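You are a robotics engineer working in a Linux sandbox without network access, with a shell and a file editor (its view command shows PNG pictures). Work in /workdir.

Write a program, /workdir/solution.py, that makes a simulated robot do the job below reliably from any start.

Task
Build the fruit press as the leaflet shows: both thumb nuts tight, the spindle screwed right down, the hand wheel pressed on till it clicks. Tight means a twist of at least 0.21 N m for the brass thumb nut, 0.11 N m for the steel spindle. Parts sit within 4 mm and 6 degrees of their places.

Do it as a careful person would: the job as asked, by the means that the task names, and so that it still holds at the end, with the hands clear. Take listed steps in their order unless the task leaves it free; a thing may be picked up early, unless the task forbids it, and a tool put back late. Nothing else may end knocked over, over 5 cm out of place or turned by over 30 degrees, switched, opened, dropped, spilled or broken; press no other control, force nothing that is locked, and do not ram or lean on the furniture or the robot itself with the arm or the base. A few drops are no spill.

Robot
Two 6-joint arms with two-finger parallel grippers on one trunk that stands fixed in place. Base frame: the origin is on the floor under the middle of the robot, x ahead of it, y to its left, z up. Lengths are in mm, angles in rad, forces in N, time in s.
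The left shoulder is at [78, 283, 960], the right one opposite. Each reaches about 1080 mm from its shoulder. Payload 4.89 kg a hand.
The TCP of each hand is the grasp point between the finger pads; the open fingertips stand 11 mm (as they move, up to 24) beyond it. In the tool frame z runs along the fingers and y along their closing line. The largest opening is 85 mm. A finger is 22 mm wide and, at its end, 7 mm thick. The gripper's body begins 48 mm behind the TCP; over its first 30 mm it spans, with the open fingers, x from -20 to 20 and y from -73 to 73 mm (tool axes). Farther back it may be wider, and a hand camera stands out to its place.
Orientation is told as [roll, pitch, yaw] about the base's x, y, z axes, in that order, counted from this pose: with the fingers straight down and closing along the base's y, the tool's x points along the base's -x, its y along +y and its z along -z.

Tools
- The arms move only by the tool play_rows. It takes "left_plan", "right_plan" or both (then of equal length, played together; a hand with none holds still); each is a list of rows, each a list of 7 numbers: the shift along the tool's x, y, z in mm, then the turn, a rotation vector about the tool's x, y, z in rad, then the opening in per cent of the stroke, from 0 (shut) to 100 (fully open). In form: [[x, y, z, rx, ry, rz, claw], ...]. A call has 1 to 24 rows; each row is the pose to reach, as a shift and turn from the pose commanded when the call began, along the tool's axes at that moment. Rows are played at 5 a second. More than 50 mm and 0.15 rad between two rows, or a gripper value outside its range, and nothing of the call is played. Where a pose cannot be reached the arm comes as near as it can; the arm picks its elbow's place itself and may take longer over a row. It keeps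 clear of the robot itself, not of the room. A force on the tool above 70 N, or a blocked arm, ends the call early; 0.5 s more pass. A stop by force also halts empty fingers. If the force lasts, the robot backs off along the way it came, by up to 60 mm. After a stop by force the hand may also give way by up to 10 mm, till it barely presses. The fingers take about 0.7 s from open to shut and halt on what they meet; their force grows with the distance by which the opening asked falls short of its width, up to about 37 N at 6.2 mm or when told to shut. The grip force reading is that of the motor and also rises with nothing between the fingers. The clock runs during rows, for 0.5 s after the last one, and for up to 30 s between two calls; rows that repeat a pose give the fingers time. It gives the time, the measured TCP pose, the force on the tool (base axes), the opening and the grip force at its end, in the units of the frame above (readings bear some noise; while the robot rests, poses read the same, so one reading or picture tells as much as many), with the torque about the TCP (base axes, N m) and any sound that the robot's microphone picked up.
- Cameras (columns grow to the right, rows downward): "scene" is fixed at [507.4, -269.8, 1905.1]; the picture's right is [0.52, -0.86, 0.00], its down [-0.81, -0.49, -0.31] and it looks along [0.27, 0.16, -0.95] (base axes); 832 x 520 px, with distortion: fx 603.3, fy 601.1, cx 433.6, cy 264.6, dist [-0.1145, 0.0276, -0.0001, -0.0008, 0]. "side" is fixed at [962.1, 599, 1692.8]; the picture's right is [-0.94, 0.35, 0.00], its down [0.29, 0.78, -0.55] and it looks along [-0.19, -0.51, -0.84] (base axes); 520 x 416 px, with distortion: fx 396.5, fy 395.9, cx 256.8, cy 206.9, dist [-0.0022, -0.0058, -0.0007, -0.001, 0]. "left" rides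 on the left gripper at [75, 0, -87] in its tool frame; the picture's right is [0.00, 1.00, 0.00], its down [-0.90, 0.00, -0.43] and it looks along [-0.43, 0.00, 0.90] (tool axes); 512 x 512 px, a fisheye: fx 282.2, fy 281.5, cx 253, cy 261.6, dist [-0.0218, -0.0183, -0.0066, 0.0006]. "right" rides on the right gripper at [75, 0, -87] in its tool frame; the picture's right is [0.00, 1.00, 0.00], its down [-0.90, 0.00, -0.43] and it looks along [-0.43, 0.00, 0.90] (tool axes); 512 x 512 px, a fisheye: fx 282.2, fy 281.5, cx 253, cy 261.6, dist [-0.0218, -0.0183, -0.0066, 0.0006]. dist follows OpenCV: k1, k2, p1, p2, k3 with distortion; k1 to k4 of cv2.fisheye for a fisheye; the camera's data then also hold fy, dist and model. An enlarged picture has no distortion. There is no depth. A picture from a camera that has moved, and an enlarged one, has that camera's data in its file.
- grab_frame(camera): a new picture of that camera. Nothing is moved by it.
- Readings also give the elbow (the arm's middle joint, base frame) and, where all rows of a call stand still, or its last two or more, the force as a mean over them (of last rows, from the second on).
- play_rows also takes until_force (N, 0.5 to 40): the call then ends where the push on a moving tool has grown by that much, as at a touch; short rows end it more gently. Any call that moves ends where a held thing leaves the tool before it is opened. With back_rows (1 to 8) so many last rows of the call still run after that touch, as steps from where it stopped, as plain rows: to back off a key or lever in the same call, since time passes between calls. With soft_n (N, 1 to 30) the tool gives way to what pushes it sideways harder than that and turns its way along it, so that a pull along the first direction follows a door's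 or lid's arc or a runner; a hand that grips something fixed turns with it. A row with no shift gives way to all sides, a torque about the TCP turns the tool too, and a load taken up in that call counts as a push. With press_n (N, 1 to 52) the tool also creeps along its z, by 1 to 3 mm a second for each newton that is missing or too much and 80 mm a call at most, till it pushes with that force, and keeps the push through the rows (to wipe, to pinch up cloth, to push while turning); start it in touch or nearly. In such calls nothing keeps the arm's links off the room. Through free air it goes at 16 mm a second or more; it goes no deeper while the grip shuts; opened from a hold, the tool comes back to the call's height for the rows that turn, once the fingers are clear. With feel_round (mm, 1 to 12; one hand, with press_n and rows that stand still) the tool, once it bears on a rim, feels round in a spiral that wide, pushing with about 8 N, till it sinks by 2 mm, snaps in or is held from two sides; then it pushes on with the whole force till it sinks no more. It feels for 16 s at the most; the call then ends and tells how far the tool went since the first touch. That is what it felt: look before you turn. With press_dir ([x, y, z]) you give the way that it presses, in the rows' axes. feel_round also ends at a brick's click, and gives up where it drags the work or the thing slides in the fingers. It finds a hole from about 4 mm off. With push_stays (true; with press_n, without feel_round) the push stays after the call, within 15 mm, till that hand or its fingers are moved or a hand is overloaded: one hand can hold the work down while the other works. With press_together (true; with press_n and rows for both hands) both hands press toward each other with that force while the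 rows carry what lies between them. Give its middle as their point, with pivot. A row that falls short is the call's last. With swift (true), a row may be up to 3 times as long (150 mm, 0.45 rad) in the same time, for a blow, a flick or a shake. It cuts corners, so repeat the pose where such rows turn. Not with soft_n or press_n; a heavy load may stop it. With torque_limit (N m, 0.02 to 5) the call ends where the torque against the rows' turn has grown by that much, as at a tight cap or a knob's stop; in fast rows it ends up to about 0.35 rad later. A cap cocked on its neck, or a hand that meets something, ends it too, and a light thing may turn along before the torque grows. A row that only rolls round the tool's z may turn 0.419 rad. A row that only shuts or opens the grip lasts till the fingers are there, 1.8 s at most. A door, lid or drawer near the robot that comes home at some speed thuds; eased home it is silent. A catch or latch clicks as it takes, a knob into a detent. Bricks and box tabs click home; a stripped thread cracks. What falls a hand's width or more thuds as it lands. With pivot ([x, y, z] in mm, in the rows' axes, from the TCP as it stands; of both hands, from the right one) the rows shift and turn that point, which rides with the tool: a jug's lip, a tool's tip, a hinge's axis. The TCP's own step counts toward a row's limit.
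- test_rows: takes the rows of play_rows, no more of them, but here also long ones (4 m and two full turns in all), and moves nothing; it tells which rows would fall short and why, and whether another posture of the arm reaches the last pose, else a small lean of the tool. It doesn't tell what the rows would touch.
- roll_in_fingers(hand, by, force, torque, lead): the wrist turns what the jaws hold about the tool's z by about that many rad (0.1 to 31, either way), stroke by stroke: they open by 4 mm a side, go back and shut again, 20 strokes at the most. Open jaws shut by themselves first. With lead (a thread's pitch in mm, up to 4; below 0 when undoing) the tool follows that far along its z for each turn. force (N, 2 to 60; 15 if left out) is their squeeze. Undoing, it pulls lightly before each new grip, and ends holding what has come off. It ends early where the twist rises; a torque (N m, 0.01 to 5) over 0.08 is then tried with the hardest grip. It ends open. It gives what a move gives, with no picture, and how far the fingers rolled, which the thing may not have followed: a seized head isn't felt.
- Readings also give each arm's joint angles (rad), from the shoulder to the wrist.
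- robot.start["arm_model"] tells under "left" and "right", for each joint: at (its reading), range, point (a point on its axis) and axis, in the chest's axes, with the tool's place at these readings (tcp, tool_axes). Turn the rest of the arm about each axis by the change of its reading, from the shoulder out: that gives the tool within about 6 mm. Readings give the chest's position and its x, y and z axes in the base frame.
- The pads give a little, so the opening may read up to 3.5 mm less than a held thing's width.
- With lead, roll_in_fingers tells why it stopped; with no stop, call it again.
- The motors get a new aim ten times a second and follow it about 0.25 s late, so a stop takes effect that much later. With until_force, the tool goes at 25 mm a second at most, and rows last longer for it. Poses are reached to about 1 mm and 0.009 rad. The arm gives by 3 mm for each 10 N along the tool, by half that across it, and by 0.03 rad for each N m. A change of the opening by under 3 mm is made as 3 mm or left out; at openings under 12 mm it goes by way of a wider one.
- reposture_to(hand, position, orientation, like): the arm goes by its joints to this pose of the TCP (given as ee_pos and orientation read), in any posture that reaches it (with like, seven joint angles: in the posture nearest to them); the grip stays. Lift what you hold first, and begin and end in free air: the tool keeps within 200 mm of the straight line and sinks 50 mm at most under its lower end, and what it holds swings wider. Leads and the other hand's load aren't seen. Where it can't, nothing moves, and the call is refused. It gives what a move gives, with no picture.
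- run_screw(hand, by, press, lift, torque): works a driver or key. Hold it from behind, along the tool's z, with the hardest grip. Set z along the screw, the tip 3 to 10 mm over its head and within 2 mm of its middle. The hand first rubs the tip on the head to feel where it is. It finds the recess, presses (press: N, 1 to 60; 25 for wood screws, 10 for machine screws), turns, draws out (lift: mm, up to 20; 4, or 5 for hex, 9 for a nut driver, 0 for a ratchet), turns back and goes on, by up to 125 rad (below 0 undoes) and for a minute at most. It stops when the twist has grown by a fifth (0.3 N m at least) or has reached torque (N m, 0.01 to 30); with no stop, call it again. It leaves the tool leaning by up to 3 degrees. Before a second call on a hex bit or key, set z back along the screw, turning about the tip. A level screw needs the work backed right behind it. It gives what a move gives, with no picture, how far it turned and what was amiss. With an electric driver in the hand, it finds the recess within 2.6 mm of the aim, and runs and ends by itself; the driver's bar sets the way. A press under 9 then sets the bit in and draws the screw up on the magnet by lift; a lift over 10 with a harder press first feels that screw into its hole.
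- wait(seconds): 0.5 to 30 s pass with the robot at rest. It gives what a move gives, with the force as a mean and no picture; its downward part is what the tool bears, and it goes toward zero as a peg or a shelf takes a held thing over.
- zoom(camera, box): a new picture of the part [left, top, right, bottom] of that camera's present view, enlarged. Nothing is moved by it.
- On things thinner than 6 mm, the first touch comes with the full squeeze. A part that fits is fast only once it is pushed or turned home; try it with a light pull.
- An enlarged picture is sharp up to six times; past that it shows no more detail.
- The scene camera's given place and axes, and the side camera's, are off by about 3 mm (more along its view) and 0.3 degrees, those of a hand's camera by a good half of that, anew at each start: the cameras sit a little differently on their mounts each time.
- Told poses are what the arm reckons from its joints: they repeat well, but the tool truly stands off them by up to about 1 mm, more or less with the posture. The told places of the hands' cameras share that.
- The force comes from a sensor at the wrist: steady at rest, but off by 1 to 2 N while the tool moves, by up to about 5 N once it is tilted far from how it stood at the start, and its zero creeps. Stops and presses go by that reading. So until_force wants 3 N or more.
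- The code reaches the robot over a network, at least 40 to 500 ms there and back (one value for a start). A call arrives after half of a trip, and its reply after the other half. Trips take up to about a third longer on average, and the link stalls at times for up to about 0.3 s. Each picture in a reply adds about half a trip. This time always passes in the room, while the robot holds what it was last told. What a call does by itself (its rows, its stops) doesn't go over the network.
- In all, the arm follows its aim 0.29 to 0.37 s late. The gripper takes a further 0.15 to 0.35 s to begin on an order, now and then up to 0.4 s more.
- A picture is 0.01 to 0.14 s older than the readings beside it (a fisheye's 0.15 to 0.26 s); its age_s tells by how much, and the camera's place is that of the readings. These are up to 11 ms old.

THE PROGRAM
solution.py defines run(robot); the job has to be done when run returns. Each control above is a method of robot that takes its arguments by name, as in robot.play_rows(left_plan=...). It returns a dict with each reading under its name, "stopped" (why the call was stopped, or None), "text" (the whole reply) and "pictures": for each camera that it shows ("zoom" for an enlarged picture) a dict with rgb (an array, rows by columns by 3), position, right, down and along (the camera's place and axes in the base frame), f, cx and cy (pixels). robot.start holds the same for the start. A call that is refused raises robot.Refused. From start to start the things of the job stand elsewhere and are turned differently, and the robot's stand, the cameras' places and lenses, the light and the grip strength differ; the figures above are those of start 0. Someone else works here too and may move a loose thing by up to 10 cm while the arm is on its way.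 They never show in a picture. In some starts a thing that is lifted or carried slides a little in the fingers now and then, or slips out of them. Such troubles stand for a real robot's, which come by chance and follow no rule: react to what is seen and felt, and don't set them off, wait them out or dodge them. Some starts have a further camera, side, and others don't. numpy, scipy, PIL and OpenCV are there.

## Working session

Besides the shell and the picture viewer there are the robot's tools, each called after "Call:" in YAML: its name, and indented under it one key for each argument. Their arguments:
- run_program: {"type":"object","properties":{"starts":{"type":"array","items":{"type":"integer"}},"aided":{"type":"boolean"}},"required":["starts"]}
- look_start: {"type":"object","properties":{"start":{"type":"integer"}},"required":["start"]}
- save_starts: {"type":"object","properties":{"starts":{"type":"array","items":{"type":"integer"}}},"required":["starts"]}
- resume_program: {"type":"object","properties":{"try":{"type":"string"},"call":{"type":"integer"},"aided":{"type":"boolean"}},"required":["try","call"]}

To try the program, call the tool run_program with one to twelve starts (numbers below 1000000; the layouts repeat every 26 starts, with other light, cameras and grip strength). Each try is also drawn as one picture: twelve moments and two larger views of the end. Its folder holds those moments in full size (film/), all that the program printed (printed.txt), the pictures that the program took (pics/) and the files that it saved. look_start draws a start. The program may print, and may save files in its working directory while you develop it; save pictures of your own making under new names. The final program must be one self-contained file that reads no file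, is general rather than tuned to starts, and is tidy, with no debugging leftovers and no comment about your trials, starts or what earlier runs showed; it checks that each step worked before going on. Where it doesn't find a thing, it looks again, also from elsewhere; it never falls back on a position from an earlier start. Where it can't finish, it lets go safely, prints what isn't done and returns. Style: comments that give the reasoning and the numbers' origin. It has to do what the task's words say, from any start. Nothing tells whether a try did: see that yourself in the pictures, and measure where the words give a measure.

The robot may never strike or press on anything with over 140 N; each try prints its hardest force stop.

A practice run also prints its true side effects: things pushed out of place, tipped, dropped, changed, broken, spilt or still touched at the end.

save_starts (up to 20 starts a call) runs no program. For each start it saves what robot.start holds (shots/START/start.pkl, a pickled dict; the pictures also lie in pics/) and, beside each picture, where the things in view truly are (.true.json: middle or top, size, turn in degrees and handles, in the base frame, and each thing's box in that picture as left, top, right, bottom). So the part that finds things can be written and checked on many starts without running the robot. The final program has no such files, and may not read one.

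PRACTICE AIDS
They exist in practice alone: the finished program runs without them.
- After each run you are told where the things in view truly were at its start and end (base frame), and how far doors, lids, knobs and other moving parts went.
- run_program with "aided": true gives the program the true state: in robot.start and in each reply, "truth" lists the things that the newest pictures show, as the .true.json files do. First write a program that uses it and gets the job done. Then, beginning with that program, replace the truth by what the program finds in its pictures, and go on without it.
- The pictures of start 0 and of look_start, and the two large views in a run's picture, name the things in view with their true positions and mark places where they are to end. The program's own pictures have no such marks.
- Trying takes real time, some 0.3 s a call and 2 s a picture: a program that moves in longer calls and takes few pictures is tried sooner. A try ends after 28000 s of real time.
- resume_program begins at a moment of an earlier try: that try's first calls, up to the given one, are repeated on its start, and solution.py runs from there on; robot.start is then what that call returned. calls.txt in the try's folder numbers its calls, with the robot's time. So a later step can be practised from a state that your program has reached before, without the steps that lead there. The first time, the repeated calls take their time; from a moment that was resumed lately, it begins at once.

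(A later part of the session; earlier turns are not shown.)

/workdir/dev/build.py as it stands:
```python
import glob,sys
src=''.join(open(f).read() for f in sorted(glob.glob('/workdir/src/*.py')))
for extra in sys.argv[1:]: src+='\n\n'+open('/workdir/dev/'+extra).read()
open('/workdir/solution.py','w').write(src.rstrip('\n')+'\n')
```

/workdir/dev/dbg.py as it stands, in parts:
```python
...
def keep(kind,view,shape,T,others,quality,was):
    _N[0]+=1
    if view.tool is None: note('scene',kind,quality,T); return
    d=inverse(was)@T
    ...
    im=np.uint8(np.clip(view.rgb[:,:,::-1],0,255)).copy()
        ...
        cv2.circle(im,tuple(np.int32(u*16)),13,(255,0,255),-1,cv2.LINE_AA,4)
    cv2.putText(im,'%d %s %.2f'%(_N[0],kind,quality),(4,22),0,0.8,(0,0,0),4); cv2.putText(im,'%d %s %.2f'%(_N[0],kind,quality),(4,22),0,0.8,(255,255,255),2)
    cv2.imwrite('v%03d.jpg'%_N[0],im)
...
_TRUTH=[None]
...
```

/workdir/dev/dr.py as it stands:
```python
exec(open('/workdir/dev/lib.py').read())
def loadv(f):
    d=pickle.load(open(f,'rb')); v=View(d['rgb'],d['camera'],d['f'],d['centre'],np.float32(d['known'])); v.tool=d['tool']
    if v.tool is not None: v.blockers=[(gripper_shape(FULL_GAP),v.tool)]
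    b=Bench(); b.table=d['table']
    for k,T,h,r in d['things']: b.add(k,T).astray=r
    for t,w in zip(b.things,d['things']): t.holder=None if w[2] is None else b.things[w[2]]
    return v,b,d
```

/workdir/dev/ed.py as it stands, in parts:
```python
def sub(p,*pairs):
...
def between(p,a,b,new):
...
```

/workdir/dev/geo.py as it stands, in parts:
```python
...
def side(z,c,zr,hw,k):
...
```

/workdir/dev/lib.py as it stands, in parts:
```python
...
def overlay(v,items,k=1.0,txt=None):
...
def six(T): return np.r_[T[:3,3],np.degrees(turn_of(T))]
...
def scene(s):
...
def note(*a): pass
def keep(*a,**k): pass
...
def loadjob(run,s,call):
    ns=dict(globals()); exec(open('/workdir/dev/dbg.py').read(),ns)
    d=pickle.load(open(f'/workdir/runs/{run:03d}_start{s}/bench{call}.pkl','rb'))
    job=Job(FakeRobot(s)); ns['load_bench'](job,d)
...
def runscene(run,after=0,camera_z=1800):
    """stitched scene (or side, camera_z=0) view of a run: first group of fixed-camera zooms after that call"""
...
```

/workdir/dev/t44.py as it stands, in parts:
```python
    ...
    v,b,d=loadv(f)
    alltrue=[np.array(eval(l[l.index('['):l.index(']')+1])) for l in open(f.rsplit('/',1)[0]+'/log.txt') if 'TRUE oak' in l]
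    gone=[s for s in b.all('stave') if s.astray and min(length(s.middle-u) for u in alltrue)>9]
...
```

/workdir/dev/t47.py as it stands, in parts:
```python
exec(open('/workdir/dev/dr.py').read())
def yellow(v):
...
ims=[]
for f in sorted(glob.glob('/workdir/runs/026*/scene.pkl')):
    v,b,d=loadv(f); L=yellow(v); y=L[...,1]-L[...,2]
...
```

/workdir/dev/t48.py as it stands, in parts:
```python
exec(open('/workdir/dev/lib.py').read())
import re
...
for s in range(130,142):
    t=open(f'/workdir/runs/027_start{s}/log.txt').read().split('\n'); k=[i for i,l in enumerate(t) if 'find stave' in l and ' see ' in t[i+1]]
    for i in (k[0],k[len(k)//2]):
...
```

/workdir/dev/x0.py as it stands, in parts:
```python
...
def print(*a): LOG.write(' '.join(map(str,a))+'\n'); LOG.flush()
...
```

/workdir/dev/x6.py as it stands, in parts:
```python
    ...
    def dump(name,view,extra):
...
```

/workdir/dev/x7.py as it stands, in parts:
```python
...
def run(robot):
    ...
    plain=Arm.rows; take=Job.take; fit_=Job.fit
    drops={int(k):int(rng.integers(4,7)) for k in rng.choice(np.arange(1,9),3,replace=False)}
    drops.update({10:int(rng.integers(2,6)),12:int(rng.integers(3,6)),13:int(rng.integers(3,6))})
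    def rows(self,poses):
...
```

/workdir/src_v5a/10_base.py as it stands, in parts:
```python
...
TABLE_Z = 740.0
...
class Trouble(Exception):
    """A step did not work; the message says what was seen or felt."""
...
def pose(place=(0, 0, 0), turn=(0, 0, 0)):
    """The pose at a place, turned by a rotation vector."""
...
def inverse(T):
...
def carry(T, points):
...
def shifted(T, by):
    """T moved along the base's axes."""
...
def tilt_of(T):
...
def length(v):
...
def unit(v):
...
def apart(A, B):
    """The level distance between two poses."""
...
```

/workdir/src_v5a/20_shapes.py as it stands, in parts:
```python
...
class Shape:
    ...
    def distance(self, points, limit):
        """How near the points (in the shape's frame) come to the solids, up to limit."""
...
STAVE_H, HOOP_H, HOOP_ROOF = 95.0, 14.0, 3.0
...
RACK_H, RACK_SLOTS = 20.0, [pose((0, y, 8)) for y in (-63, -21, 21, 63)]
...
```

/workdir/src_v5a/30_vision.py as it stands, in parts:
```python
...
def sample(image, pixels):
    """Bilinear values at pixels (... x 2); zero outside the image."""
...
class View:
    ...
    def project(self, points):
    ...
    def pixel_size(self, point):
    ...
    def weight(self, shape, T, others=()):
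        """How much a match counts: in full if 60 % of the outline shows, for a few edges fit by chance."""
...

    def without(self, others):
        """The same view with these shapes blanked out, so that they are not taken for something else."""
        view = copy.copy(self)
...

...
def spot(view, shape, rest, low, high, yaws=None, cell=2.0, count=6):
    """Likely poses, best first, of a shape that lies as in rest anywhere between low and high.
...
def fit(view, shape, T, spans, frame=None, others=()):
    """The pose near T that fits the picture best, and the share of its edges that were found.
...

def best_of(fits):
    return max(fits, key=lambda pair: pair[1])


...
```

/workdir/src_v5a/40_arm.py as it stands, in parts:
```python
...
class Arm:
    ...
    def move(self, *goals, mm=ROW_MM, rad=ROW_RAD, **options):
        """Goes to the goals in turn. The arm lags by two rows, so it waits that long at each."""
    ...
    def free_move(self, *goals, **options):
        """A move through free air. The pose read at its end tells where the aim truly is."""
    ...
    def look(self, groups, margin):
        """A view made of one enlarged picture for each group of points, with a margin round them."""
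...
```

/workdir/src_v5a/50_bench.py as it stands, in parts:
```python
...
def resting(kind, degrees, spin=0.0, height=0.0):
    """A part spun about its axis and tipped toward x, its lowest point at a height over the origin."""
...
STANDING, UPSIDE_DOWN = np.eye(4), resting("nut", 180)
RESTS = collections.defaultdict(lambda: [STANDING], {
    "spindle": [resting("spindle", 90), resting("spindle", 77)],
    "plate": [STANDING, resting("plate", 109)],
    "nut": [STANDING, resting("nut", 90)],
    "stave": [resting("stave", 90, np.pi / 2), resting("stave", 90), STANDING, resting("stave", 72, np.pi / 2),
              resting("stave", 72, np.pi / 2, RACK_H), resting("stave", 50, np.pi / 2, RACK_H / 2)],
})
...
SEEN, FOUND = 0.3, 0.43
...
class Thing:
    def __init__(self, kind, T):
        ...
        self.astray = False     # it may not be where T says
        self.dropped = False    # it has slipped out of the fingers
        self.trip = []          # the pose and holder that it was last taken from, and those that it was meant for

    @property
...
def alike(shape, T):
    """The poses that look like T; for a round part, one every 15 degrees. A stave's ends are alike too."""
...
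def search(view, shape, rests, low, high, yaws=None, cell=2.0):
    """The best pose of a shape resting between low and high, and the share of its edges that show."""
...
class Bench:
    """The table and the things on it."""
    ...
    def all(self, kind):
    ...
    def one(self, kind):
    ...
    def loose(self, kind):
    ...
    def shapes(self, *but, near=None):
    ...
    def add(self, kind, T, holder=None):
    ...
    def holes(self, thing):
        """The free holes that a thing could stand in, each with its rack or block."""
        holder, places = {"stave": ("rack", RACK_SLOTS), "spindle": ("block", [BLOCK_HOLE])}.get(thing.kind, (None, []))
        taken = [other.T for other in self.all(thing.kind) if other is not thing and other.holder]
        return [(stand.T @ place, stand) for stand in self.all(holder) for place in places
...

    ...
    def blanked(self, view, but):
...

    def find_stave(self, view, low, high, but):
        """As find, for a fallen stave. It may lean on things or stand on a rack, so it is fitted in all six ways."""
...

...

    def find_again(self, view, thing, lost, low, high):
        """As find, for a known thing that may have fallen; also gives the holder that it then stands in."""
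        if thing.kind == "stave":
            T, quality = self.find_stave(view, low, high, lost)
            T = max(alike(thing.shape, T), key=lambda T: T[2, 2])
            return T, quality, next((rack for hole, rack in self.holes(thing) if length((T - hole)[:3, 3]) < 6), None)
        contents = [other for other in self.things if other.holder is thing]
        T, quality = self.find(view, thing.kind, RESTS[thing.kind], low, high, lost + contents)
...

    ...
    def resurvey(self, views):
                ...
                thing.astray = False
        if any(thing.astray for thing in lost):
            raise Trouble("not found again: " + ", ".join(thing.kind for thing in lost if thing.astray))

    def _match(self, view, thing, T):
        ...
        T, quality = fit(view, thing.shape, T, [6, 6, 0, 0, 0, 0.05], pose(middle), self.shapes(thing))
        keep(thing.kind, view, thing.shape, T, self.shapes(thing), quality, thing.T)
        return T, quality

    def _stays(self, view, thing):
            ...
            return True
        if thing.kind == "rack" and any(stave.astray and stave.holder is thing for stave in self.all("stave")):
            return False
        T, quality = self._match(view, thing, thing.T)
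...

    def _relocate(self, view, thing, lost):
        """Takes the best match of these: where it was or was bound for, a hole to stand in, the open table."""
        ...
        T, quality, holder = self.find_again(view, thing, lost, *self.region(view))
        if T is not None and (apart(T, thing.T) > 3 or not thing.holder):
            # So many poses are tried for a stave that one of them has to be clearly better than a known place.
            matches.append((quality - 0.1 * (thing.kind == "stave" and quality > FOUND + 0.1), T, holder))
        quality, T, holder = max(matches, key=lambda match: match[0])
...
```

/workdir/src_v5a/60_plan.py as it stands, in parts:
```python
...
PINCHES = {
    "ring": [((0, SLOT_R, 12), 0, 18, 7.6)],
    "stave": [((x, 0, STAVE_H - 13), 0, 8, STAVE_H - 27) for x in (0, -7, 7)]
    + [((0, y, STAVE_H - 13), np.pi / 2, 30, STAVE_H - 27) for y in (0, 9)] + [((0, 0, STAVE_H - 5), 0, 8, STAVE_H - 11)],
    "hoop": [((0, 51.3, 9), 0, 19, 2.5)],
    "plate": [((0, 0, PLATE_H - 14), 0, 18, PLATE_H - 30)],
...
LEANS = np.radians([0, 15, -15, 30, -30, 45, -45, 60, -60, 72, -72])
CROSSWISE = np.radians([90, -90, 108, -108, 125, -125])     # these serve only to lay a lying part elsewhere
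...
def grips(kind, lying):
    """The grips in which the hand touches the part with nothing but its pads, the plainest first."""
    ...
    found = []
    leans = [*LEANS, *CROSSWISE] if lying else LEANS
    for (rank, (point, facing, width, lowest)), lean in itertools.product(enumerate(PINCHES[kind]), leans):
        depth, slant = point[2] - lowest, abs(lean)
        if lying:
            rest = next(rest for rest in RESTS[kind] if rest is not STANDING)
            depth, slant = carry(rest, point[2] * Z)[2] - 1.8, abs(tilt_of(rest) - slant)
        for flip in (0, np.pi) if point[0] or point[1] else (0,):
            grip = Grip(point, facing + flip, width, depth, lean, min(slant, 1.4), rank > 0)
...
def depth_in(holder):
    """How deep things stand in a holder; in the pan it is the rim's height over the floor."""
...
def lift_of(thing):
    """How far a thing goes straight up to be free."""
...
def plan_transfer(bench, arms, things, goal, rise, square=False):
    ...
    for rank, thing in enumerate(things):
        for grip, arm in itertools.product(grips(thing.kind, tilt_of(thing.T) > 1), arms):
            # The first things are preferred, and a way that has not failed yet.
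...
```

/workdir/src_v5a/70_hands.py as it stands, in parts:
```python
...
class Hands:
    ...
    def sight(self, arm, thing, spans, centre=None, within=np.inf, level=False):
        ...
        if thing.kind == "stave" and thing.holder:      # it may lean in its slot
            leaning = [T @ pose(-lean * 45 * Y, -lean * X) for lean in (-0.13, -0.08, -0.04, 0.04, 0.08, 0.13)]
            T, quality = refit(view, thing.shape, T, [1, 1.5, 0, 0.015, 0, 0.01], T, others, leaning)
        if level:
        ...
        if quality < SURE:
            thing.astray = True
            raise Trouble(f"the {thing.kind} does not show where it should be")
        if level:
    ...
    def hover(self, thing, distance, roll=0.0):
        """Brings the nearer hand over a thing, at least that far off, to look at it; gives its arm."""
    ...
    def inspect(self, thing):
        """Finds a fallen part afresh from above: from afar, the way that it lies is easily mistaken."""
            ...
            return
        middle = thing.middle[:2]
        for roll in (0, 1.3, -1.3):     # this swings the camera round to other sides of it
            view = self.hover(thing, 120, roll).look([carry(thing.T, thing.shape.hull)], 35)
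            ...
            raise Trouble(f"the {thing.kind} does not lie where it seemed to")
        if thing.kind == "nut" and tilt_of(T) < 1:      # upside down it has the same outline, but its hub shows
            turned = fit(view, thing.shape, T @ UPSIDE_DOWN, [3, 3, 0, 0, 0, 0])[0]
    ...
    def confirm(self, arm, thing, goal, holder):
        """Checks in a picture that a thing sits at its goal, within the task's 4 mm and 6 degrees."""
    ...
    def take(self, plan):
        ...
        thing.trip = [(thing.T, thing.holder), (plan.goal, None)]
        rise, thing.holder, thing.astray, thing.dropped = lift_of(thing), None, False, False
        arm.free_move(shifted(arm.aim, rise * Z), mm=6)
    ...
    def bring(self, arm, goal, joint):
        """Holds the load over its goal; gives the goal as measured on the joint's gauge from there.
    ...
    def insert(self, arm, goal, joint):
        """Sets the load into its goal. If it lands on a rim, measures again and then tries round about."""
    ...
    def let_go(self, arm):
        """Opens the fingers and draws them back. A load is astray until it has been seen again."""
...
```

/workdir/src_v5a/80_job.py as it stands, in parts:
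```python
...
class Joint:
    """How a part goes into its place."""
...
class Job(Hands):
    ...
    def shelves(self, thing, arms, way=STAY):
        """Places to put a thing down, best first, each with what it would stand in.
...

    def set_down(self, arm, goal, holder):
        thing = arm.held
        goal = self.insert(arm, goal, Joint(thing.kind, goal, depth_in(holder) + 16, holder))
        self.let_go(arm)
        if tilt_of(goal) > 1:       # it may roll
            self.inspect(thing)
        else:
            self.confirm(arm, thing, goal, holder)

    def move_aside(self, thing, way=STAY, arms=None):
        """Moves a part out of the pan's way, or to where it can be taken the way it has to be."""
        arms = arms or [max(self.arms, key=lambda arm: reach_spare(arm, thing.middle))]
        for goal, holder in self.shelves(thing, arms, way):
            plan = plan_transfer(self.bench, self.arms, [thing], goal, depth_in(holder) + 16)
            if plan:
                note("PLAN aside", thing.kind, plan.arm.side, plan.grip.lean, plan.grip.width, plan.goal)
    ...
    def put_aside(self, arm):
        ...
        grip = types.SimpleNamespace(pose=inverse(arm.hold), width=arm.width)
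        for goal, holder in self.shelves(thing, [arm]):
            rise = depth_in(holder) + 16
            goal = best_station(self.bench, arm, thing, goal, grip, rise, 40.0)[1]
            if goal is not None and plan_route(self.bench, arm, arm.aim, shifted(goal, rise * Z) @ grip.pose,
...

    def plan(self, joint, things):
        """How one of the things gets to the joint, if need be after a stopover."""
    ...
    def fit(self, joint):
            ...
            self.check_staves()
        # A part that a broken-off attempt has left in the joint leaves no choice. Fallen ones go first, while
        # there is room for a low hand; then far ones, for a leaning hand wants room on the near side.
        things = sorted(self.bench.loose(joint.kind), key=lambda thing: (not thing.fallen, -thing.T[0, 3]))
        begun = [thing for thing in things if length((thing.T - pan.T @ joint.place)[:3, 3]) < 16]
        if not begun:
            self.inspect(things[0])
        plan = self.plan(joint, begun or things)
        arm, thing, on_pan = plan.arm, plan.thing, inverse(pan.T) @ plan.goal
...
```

View /workdir/dbg/m.png

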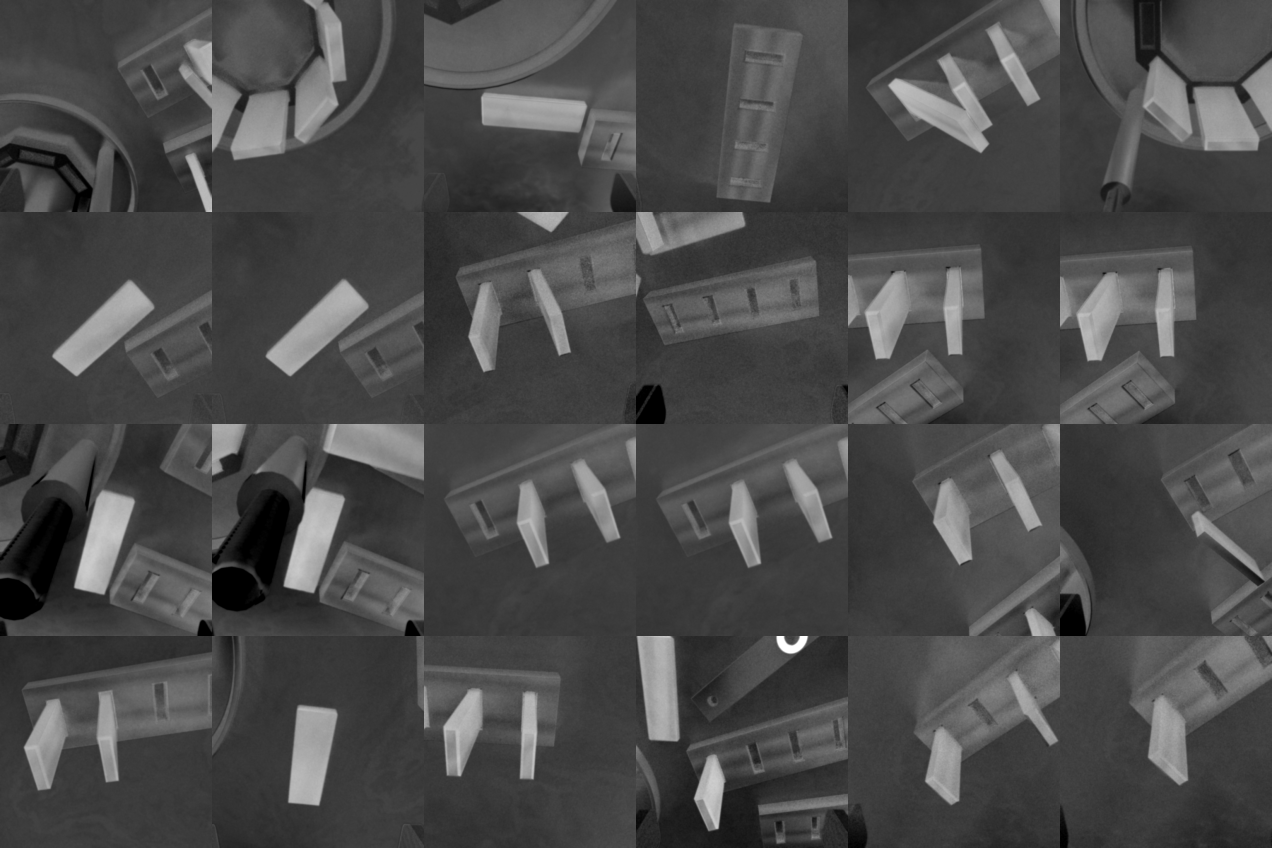

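```bash
cd /workdir
python3 - <<'E'
exec(open('dev/ed.py').read())
sub('30_vision.py',
('''    def without(self, others):
''','''    @functools.cached_property
    def oak(self):
        """How much each pixel looks like a stave (0 to 1).

        Against the table, which is what is bright, their green exceeds their blue by 0.15 to 0.25; a rack's by 0.06.
        """
        rgb = cv2.GaussianBlur(self.rgb.astype(np.float32), (0, 0), 1.0)
        _, green, blue = cv2.split(np.float32(rgb / (np.percentile(rgb[::4, ::4], 75, (0, 1)) + 1)))
        return np.clip(((green - blue) / np.sqrt(green + 0.05) - 0.08) / 0.06, 0, 1)

    def oak_share(self, T):
        """How much of a stave at T has the right colour; the straight edges of a rack match its outline too."""
        pixels = self.project(carry(T, [(x, 0, z) for x in (-10, 0, 10) for z in range(15, 90, 6)]))
        inside = self.inside(pixels)
        return (sample(self.oak, pixels) * inside).sum() / max(inside.sum(), 8)

    def without(self, others):
'''))
between('50_bench.py','    def find_stave(','    def find_again(','''    def find_stave(self, view, thing, lost, low, high):
        """As find_again. A stave may lean on things or stand on a rack, so it is fitted in all six ways."""
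        shape, others = thing.shape, self.shapes(*lost)
        view = self.blanked(view, [*lost, *self.all("rack"), self.one("pan")])
        near_oak = view.without([])
        near_oak.known *= cv2.blur(view.oak * view.known, (int(12 / view.pixel_size(thing.middle)) + 1,) * 2) > 0.1

        def rated(T, quality, rack=None):
            """Less for a pose that has the wrong colour, that floats, or that cuts into something."""
            skin = carry(T, shape.skin)
            rooms = [skin[:, 2].min() - TABLE_Z] + [other.distance(carry(inverse(at), skin), 9) for other, at in others]
            quality = quality * view.weight(shape, T, others) - 0.3 * (1 - view.oak_share(T))
            return T, quality - 0.04 * max(0, abs(min(rooms)) - 2) * (rack is None), rack

        def within(T):
            return (np.abs(T[:2, 3] - (low + high) / 2) < (high - low) / 2 + 40).all()

        found = [rated(*fit(view, shape, T, [6, 6, 0, 0, 0, 0.15], pose(carry(T, STAVE_H / 2 * Z)), others))
                 for rest in RESTS["stave"] for T in spot(near_oak, shape, rest, low, high, count=4)]
        for rack, slot, lean in itertools.product(self.all("rack"), RACK_SLOTS, (-0.54, -0.36, -0.18, 0, 0.18, 0.36, 0.54)):
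            on_top = rack.T @ pose((0, slot[1, 3], RACK_H + 4 * abs(lean)), lean * X)
            if within(on_top):
                found.append(rated(*fit(view, shape, on_top, [16, 21, 0, 0.09, 0, 0.2], others=others)))
        for T, quality, _ in sorted(found, key=lambda entry: -entry[1])[:8]:
            for scale in (1, 0.5, 0.3):     # it is least sure along the line of sight
                frame = pose(carry(T, STAVE_H / 2 * Z))
                along = unit(frame[:3, 3] - view.eye)
                across = unit(np.cross(view.camera[:3, 1], along))
                frame[:3, :3] = np.c_[across, np.cross(along, across), along]
                T, quality = fit(view, shape, T, scale * np.array([3, 3, 14, 0.2, 0.2, 0.08]), frame, others)
            found.append(rated(T, quality - 0.05))      # with more freedom anything fits better
        for (slot, rack), lean in itertools.product(self.holes(thing), (-0.16, -0.08, 0, 0.08, 0.16)):
            if within(slot):
                T, quality = fit(view, shape, slot @ pose(turn=lean * X), [4, 4, 0, 0.04, 0.02, 0.03], others=others)
                found.append(rated(T, quality + 0.05, rack))
        T, quality, rack = best_of(found)
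        note("find stave", T, quality, rack is not None, view.oak_share(T))
        return max(alike(shape, T), key=lambda T: T[2, 2]), quality, rack

''')
sub('50_bench.py',
('''            T, quality = self.find_stave(view, low, high, lost)
            T = max(alike(thing.shape, T), key=lambda T: T[2, 2])
            return T, quality, next((rack for hole, rack in self.holes(thing) if length((T - hole)[:3, 3]) < 6), None)
''','''            return self.find_stave(view, thing, lost, low, high)
'''),
('''        keep(thing.kind, view, thing.shape, T, self.shapes(thing), quality, thing.T)
        return T, quality
''','''        if thing.kind == "stave":
            quality -= 0.3 * (1 - view.oak_share(T))
        keep(thing.kind, view, thing.shape, T, self.shapes(thing), quality, thing.T)
        return T, quality
'''),
('''        if T is not None and (apart(T, thing.T) > 3 or not thing.holder):
            # So many poses are tried for a stave that one of them has to be clearly better than a known place.
''','''        if T is not None and (apart(T, thing.T) > 3 or not thing.holder):
            # So many poses are tried for a stave that one of them has to be clearly better than a known place.
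'''),
('''        self.dropped = False    # it has slipped out of the fingers
''','''        self.dropped = False    # it has slipped out of the fingers
        self.balks = 0          # how often it could not be taken
'''))
sub('30_vision.py',('''def best_of(fits):
    return max(fits, key=lambda pair: pair[1])''','''def best_of(fits):
    return max(fits, key=lambda entry: entry[1])'''))
between('60_plan.py','    "stave": [((x, 0','    "hoop"','''    "stave": [*(((x, 0, STAVE_H - 13), 0, 8, STAVE_H - 27) for x in (0, -7, 7)),
              *(((0, y, STAVE_H - 13), np.pi / 2, 30, STAVE_H - 27) for y in (0, 9)),
              ((0, 0, STAVE_H - 5), 0, 8, STAVE_H - 11)],
    "lying stave": [((0, 0, STAVE_H - down), facing, width, None)
                    for down in (13, 5, 30, 47) for facing, width in ((0, 8), (np.pi / 2, 30))],
''')
sub('60_plan.py',
('''    leans = [*LEANS, *CROSSWISE] if lying else LEANS
    for (rank, (point, facing, width, lowest)), lean in itertools.product(enumerate(PINCHES[kind]), leans):
        depth, slant = point[2] - lowest, abs(lean)
        if lying:
            rest = next(rest for rest in RESTS[kind] if rest is not STANDING)
            depth, slant = carry(rest, point[2] * Z)[2] - 1.8, abs(tilt_of(rest) - slant)
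''','''    pinches = PINCHES.get("lying " * lying + kind, PINCHES[kind])
    leans = [*LEANS, *CROSSWISE] if lying else LEANS
    for (rank, (point, facing, width, lowest)), lean in itertools.product(enumerate(pinches), leans):
        if lying:       # the fingertips keep 1.8 mm over the table
            rest = next(rest for rest in RESTS[kind] if rest is not STANDING)
            depth, slant = carry(rest, point[2] * Z)[2] - 1.8, abs(tilt_of(rest) - abs(lean))
        else:
            depth, slant = point[2] - lowest, abs(lean)
'''),
('grips(thing.kind, tilt_of(thing.T) > 1)','grips(thing.kind, bool(tilt_of(thing.T) > 1))'))
sub('70_hands.py',
('''            leaning = [T @ pose(-lean * 45 * Y, -lean * X) for lean in (-0.13, -0.08, -0.04, 0.04, 0.08, 0.13)]
''','''            leaning = [T @ pose(-lean * pivot * Y, -lean * X) for lean in np.arange(-4, 5) * 0.042 for pivot in (0, 45, 90)]
'''),
('rise, thing.holder, thing.astray, thing.dropped = lift_of(thing), None, False, False',
 'rise = lift_of(thing)\n        thing.holder, thing.astray, thing.dropped, thing.balks = None, False, False, 0'))
between('70_hands.py','        middle = thing.middle[:2]\n        for roll','        if thing.kind == "nut" and tilt_of(T)','''        best = None, FOUND, None, None
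        for roll in (0, 1.3, -1.3):     # this swings the camera round to other sides of it
            view = self.hover(thing, 120, roll).look([carry(thing.T, thing.shape.hull)], 35)
            middle = thing.middle[:2]
            found = self.bench.find_again(view, thing, [thing], middle - 40, middle + 40)
            keep(thing.kind, view, thing.shape, thing.T if found[0] is None else found[0], [], found[1], thing.T)
            save_close(self, view, thing)
            best = best_of([best, (*found, view)])
            if best[1] > FOUND + 0.2 * (thing.kind == "stave"):     # a stave has many wrong ways to match in part
                break
            thing.T = thing.T if best[0] is None else best[0]
        T, _, holder, view = best
        thing.astray = T is None
        if thing.astray:
            raise Trouble(f"the {thing.kind} does not lie where it seemed to")
''')
between('80_job.py','    def set_down(','    def move_aside(','''    def set_down(self, arm, goal, holder):
        thing, joint = arm.held, Joint(arm.held.kind, goal, depth_in(holder) + 16, holder)
        if holder:
            goal = self.insert(arm, goal, joint)
        else:                       # the table takes it wherever it touches
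            self.bring(arm, goal, joint)
            arm.move(shifted(goal, -12 * Z) @ inverse(arm.hold), mm=2.5, until_force=8)
            arm.free_move(arm.measured)
        self.let_go(arm)
        if tilt_of(goal) > 1:       # it may roll
            self.inspect(thing)
        else:
            self.confirm(arm, thing, goal, holder)

''')
sub('80_job.py',
('''        thing.astray = True
        raise Trouble(f"no hand can get at the {thing.kind}")''','''        thing.astray, thing.balks = True, thing.balks + 1
        raise Trouble(f"no hand can get at the {thing.kind}")'''),
('''        for goal, holder in self.shelves(thing, [arm]):
            rise = depth_in(holder) + 16
''','''        thing.balks += 1
        for goal, holder in self.shelves(thing, [arm]):
            if holder and thing.balks > 1:      # a hole did not take it either
                continue
            rise = depth_in(holder) + 16
'''))
between('80_job.py','        # A part that a broken-off attempt has left','        plan = self.plan(joint, begun or things)','''        # A part that a broken-off attempt has left in the joint leaves no choice.
        things = self.bench.loose(joint.kind)
        begun = [thing for thing in things if length((thing.T - pan.T @ joint.place)[:3, 3]) < 16]
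''')
sub('80_job.py',('plan = self.plan(joint, begun or things)','plan = self.plan(joint, begun or self.choice(things))'),
('''    def plan(self, joint, things):''','''    def choice(self, things):
        """Which of these like parts to go for, the best first.

        A fallen one is picked up at once; if that fails it waits till the others are out of its way.
        Otherwise the far ones go first, for a leaning hand wants room on the near side.
        """
        things = sorted(things, key=lambda thing: (thing.balks, not thing.fallen, -thing.T[0, 3]))
        if not things[0].fallen:
            return [thing for thing in things if not thing.fallen]
        things[0].balks += 1        # until it is in the fingers
        self.inspect(things[0])
        return things[:1]

    def plan(self, joint, things):'''))
E
cat >> dev/dbg.py <<'E'
def _dump(name,view,b,**k):
    _pickle.dump(dict(rgb=np.uint8(np.clip(view.rgb,0,255)),camera=view.camera,f=view.f,centre=view.centre,tool=view.tool,known=np.uint8(view.known),
        table=b.table,things=[(t.kind,t.T,b.things.index(t.holder) if t.holder else None,t.astray) for t in b.things],truth=_TRUTH[0],**k),open(name,'wb'))
def save_close(job,view,thing): _dump('close%d.pkl'%_N[0],view,job.bench,index=job.bench.things.index(thing))
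E
cat >> dev/lib.py <<'E'
def save_close(*a): pass
def save_bench(*a): pass
E
python3 dev/t44.py close; python3 dev/t44.py scene
```

```text
105 [886.  11. 755.] 90 q0.71 [0. 0. 0.] t90 None 6s
107 [928. 186. 807.] 23 q0.67 [-1.  0.  1.] t23 None 6s
108 [797.  33. 783.] 70 q0.77 [ 0. -0. -0.] t69 None 4s
108 [908. 189. 809.] 13 q0.41 [ 39. -15. -28.] t52 None 4s
110 [686.   5. 744.] 90 q0.45 [0. 0. 0.] t90 None 5s
115 [734.  57. 744.] 90 q0.50 [ 0. -2.  0.] t90 None 5s
116 [854. 154. 755.] 90 q0.71 [0. 0. 0.] t90 None 5s
104 ['nut e1 t0/180'] 28s
105 ['stave e13 t0/0', 'stave e4 t88/90', 'bar e2 t0/180', 'spindle e1 t77/78'] 26s
106 [] 25s
107 ['stave e15 t3/0', 'stave e14 t21/23', 'bar e6 t0/0', 'nut e2 t0/180', 'nut e4 t0/180'] 25s
not found again: stave
108 ['stave e7 t0/8H', 'stave e13 t4/0'] 27s
not found again: nut
109 ['hoop e13 t0/0', 'nut e3 t0/180', 'nut e194 t0/180'] 30s
110 ['stave e6 t0/8H', 'stave e2 t9/8H', 'stave e3 t90/90', 'nut e4 t0/180', 'nut e4 t0/180'] 24s
111 ['stave e13 t0/0', 'stave e13 t8/8', 'nut e2 t0/180'] 22s
114 ['spindle e8 t77/90'] 31s
not found again: stave
115 ['stave e17 t0/0H', 'stave e37 t0/0H', 'spindle e2 t90/90'] 27s
116 ['stave e13 t8/8', 'stave e5 t89/90', 'hoop e11 t0/0', 'nut e2 t0/180', 'nut e2 t0/180', 'spindle e1 t77/78'] 34s
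117 ['plate e4 t109/109'] 35s
```

```bash
cd /workdir && python3 - <<'E'
exec(open('dev/ed.py').read())
sub('50_bench.py',('if other is not thing and other.holder]','if other is not thing and other.holder and not other.astray]'))
E
cat > dev/t49.py <<'E'
exec(open('/workdir/dev/dr.py').read())
# scene-level stave relocation on the 026 set, with overlay
ims=[]
for f in sorted(glob.glob('/workdir/runs/026*/scene.pkl')):
    if sys.argv[1:] and f[-13:-10] not in sys.argv[1:]: continue
    v,b,d=loadv(f); lost=[t for t in b.things if t.astray]; st=[t for t in lost if t.kind=='stave']
    true=[(np.array(eval(l[l.index('['):l.index(']')+1])),l.split()[-1]) for l in open(f.rsplit('/',1)[0]+'/log.txt') if 'TRUE oak' in l]
    o=[]; Q=[]
    def note(*a):
        if a[0]=='find stave': Q[:]=a[2:]
    for t in st:
        ok=b._relocate(v,t,lost)
        if ok: lost.remove(t)
        e,u,tl=min([(length(t.middle-u),u,tl) for u,tl in true],key=lambda x:x[0])
        o.append('%s e%.0f t%.0f/%s%s q%.2f oak%.2f'%(ok,e,np.degrees(tilt_of(t.T)),tl,'H' if t.holder else '',Q[0],Q[2]))
    print(f[-13:-10],o,flush=True)
    c=np.int32(v.project(np.mean([t.middle for t in b.all('rack')],0)))-[212,212]; c=np.maximum(c,0)
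    ims.append(overlay(v,[(t.shape,t.T) for t in st],txt='')[c[1]:c[1]+424,c[0]:c[0]+424])
ims=[cv2.resize(i,(424,424)) for i in ims]
while len(ims)%3: ims.append(ims[0]*0)
cv2.imwrite('/workdir/dbg/m.png',np.vstack([np.hstack(ims[i:i+3]) for i in range(0,len(ims),3)]))
E
python3 dev/t49.py 105 107 108 110 111 115 116
```

```text
105 ['True e1 t0/0H q0.74 oak1.00', 'True e3 t0/0H q0.74 oak1.00', 'True e2 t0/0H q0.71 oak1.00', 'True e4 t88/90 q0.69 oak1.00']
107 ['True e1 t0/0H q0.78 oak1.00', 'True e2 t0/0H q0.78 oak1.00', 'True e2 t0/0H q0.71 oak1.00', 'True e14 t21/23 q0.64 oak1.00']
108 ['True e2 t0/0H q0.76 oak1.00', 'True e2 t0/0H q0.76 oak1.00', 'True e6 t72/70 q0.64 oak1.00', 'True e1 t0/0H q0.60 oak0.99']
110 ['True e2 t0/0H q0.79 oak1.00', 'True e1 t8/8H q0.79 oak1.00', 'True e2 t9/8H q0.79 oak1.00', 'True e3 t90/90 q0.78 oak1.00']
111 ['True e2 t0/0H q0.77 oak1.00', 'True e3 t2/0H q0.73 oak1.00', 'True e2 t0/0H q0.73 oak1.00', 'False e7 t0/8H q0.73 oak1.00']
115 ['True e2 t0/0H q0.81 oak1.00', 'True e2 t0/0H q0.81 oak1.00', 'True e17 t0/0H q0.69 oak1.00', 'False e38 t0/0H q0.26 oak0.69']
116 ['True e2 t0/0H q0.74 oak1.00', 'True e1 t0/0H q0.72 oak1.00', 'True e2 t8/8H q0.72 oak1.00', 'True e5 t89/90 q0.60 oak1.00']
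```

View /workdir/dbg/m.png

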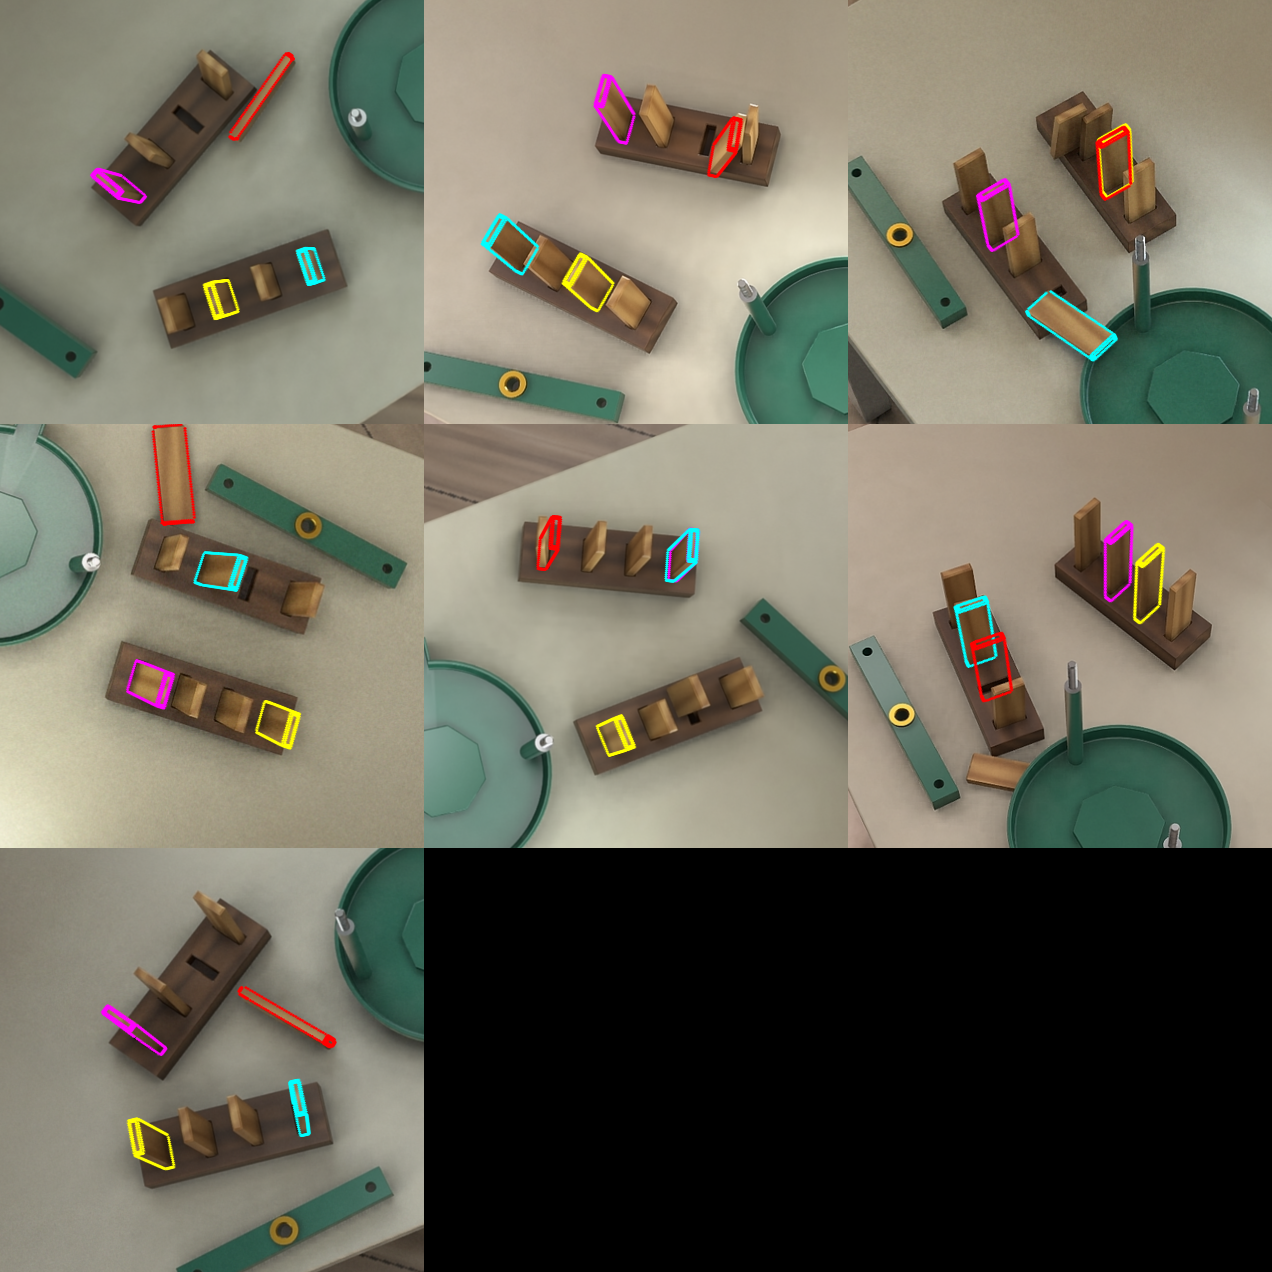

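```bash
cd /workdir && grep "TRUE oak" runs/026_start115/log.txt
```

```text
#128 TRUE oak stave [760.0, 234.0, 795.0] 0
#128 TRUE oak stave [754.0, 184.0, 809.0] 0
#128 TRUE oak stave [734.0, 57.0, 744.0] 90
#130 TRUE oak stave [751.0, 102.0, 795.0] 8
#130 TRUE oak stave [905.0, 245.0, 795.0] 0
#130 TRUE oak stave [919.0, 206.0, 795.0] 0
#130 TRUE oak stave [934.0, 167.0, 795.0] 0
#130 TRUE oak stave [950.0, 128.0, 795.0] 0
```

```bash
cd /workdir && python3 - <<'E'
exec(open('dev/ed.py').read())
between('50_bench.py','        if T is not None and (apart(T, thing.T) > 3','        quality, T, holder = max(matches','''        if thing.kind == "stave":       # so many poses are tried that one has to be clearly better than a known place
            matches.append((quality - 0.1 * (holder is None and quality > FOUND + 0.1), T, holder))
        elif T is not None and (apart(T, thing.T) > 3 or not thing.holder):
            matches.append((quality, T, holder))
''')
E
cat > dev/t50.py <<'E'
exec(open('/workdir/dev/lib.py').read())
import re
ims=[]
for s in map(int,sys.argv[2:]):
    run=int(sys.argv[1]); R=f'{run:03d}_start{s}'
    t=open(f'/workdir/runs/{R}/log.txt').read().split('\n'); i=[k for k,l in enumerate(t) if 'INJECT' in l][0]; call=int(t[i].split()[0][1:])
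    last=[l for l in t[:i] if ' see ' in l][-1]; p=np.array(eval(re.search(r'\[.*?\]',last).group(0))[:3])
    c=max(c for c in (int(f.split('bench')[1][:-4]) for f in glob.glob(f'/workdir/runs/{R}/bench*.pkl')) if c<call)
    d=pickle.load(open(f'/workdir/runs/{R}/bench{c}.pkl','rb')); b=Bench(); b.table=d['table']
    for k,T,h,r in d['things']: b.add(k,T)
    for x,w in zip(b.things,d['things']): x.holder=None if w[2] is None else b.things[w[2]]
    v=runscene(R,call); v.camera=shifted(v.camera,d['err'])
    th=min(b.all('stave'),key=lambda x:length(x.T[:3,3]-p)); th.astray=th.dropped=True; Q=[]
    def note(*a):
        if a[0]=='find stave': Q[:]=a[2:]
    ok=b._relocate(v,th,[th]); print(s,ok,six(th.T).round(),th.holder is not None,np.round(Q,2),flush=True)
    c=np.maximum(np.int32(v.project(p))-160,0)
    im=cv2.resize(overlay(v,[(th.shape,th.T)])[c[1]:c[1]+320,c[0]:c[0]+320],(320,320)); cv2.putText(im,'%d %s %.2f'%(s,ok,Q[0]),(4,20),0,0.6,(0,0,255),2); ims.append(im)
while len(ims)%4: ims.append(ims[0]*0)
cv2.imwrite('/workdir/dbg/m.png',np.vstack([np.hstack(ims[i:i+4]) for i in range(0,len(ims),4)]))
E
python3 dev/t50.py 27 130 131 132 133 134 135 136 137 138 139 140 141
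```

```text
130 False [848. 195. 748.   0.   0.  -0.] True [0.37 0.   0.  ]
131 True [930. -85. 755. -82.  60.  82.] False [0.69 0.   1.  ]
132 True [864. 122. 762. -17.  -2.  18.] False [0.65 0.   1.  ]
133 True [ 928.   94.  744.   26. -113. -113.] False [0.81 0.   1.  ]
134 True [885. 179. 743.  67. -32. -43.] False [0.64 0.   1.  ]
135 True [772. 323. 748.   0.   0. 177.] True [0.64 1.   1.  ]
136 True [822. -22. 744.  63.  78.  78.] False [0.85 0.   0.74]
137 True [844. 105. 748.   0.   0.  -0.] True [0.76 1.   1.  ]
138 True [818.  79. 748.  -2.  -0.   5.] True [0.74 1.   1.  ]
139 True [913. 176. 748.  -1.  -3. 173.] True [0.73 1.   1.  ]
140 True [918. 323. 748.  -0.  -0. 171.] True [0.73 1.   1.  ]
141 True [758. 228. 758.   8. -52. 168.] False [0.52 0.   1.  ]
```

View /workdir/dbg/m.png

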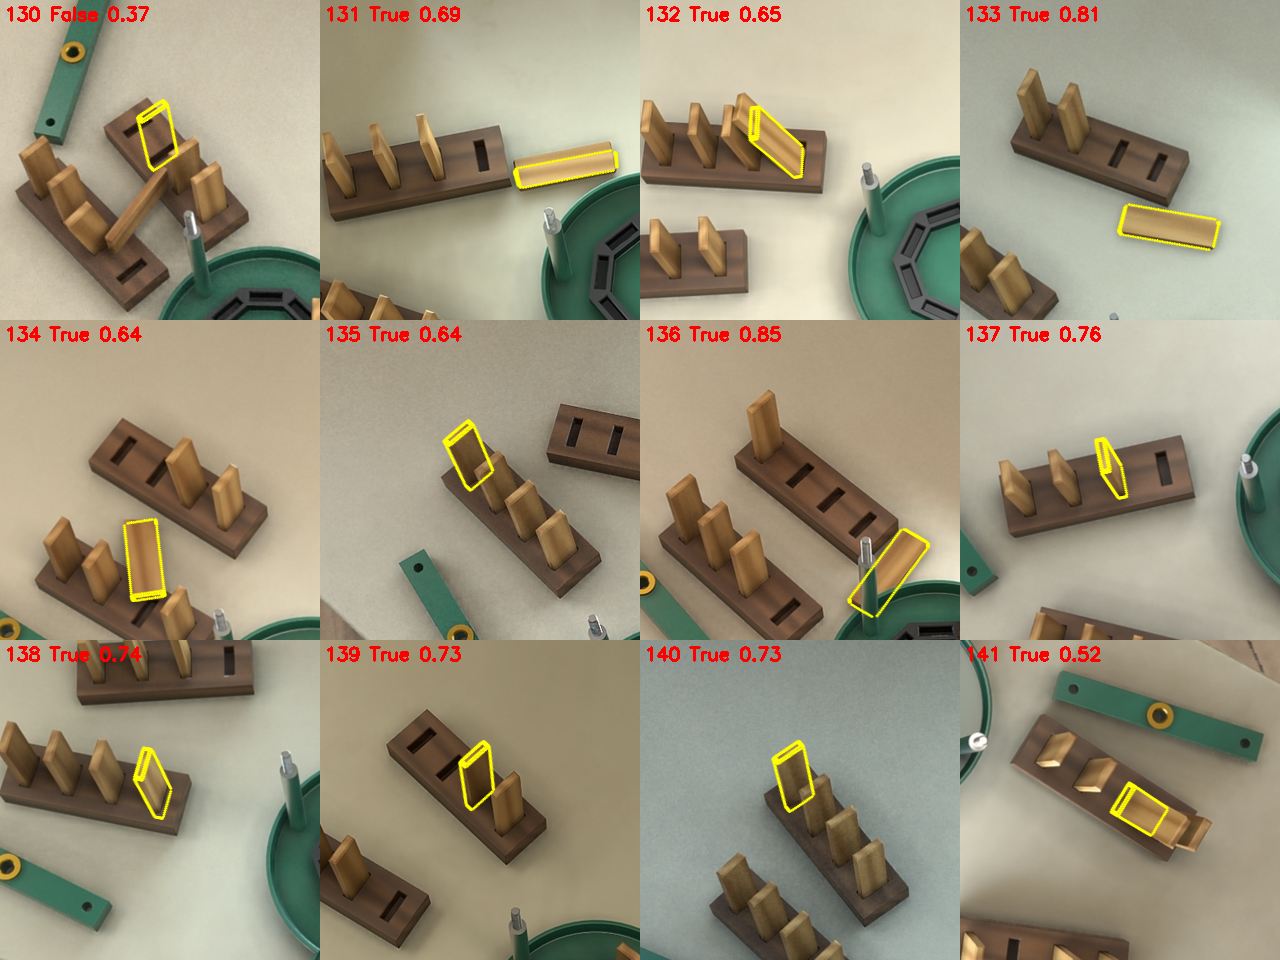

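```bash
cd /workdir && python3 - <<'E'
exec(open('dev/ed.py').read())
sub('50_bench.py',
('quality * view.weight(shape, T, others) - 0.3 * (1 - view.oak_share(T))','quality * view.weight(shape, T, others) - 0.4 * (1 - view.oak_share(T))'),
('quality -= 0.3 * (1 - view.oak_share(T))','quality -= 0.4 * (1 - view.oak_share(T))'),
('''              resting("stave", 72, np.pi / 2, RACK_H), resting("stave", 50, np.pi / 2, RACK_H / 2)],''',
 '''              resting("stave", 72, np.pi / 2, RACK_H), resting("stave", 50, np.pi / 2, RACK_H / 2),
              resting("stave", 72, 0, RACK_H)],'''),
('''        if any(thing.astray for thing in lost):
            raise Trouble("not found again: " + ", ".join(thing.kind for thing in lost if thing.astray))
''','''        # A stave may lie hidden among the others; it is looked for again when they are gone.
        missing = [thing.kind for thing in lost if thing.astray and thing.kind != "stave"]
        if missing:
            raise Trouble("not found again: " + ", ".join(missing))
'''),
('''        if thing.kind == "rack" and any(stave.astray and stave.holder is thing for stave in self.all("stave")):
''','''        if thing.kind == "rack" and any(stave.astray and stave.holder is thing for stave in self.all("stave")):
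'''))
sub('80_job.py',
('''        things = sorted(things, key=lambda thing: (thing.balks, not thing.fallen, -thing.T[0, 3]))
        if not things[0].fallen:
            return [thing for thing in things if not thing.fallen]
''','''        things = sorted(things, key=lambda thing: (thing.astray, thing.balks, not thing.fallen, -thing.T[0, 3]))
        if things[0].astray:
            raise Trouble(f"a {things[0].kind} is nowhere to be seen")
        if not things[0].fallen:
            return [thing for thing in things if not (thing.fallen or thing.astray)]
'''))
E
python3 dev/t50.py 27 130 131 141
python3 - <<'E'
s=open('/workdir/dev/x7.py').read()
s=s.replace("""    drops={int(k):int(rng.integers(4,7)) for k in rng.choice(np.arange(1,9),3,replace=False)}
""","""    drops={int(k):int(rng.integers(4,7)) for k in rng.choice(np.arange(1,9),2,replace=False)} if rng.random()<0.65 else {}
""")
open('/workdir/dev/x7.py','w').write(s)
E
python3 dev/t45.py stave 1 25:81 25:84 25:85 25:86 25:87 25:92
```

```text
130 True [ 830.  166.  774.   93.   21. -128.] False [0.61 0.   1.  ]
131 True [930. -85. 755. -82.  60.  82.] False [0.69 0.   1.  ]
141 True [758. 228. 758.   8. -52. 168.] False [0.52 0.   1.  ]
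81 8 [811. 348.] -53 l30w8 1s
81 8 [732. 403.] -177 l-60w30c7 2s
81 8 [830. 279.] -122 HOLE-l-60w30c7 l15w8 4s
84 8 [749. 224.] 76 l30w8 1s
84 8 [712.  79.] -99 l45w8c5 1s
84 8 [756. 232.] 140 HOLE-l-60w30c6 r0w8 2s
85 8 [726.  53.] -143 HOLE-l60w8c5 l0w8 3s
85 8 [622. 142.] 90 l30w8 1s
85 8 [646.  11.] 12 l-60w30c7 2s
86 8 [885. 218.] 22 HOLE-l-60w30c7 l30w8 3s
86 8 [854. 268.] -61 HOLE-l-60w30c7 l30w8 3s
86 8 [854. 211.] 109 l30w8 1s
87 8 [834. 319.] -68 l30w8 1s
87 8 [838. 234.] 71 l30w8 1s
87 8 [701. 315.] 90 l30w8 1s
92 8 [886. 103.] -34 HOLE-l45w8c7 l0w8 2s
92 8 [878.  88.] -46 FAIL no hand can get at the stave 30s
92 8 [885. 101.] -8 PUT[711. 169.] t90-l-90w8c13 r30w8 40s
```

```bash
cd /workdir && python3 dev/build.py dbg.py x7.py && python3 -c "import ast;ast.parse(open('solution.py').read())" && rm -rf src_v5b && cp -r src src_v5b
```

```text
(no output)
```

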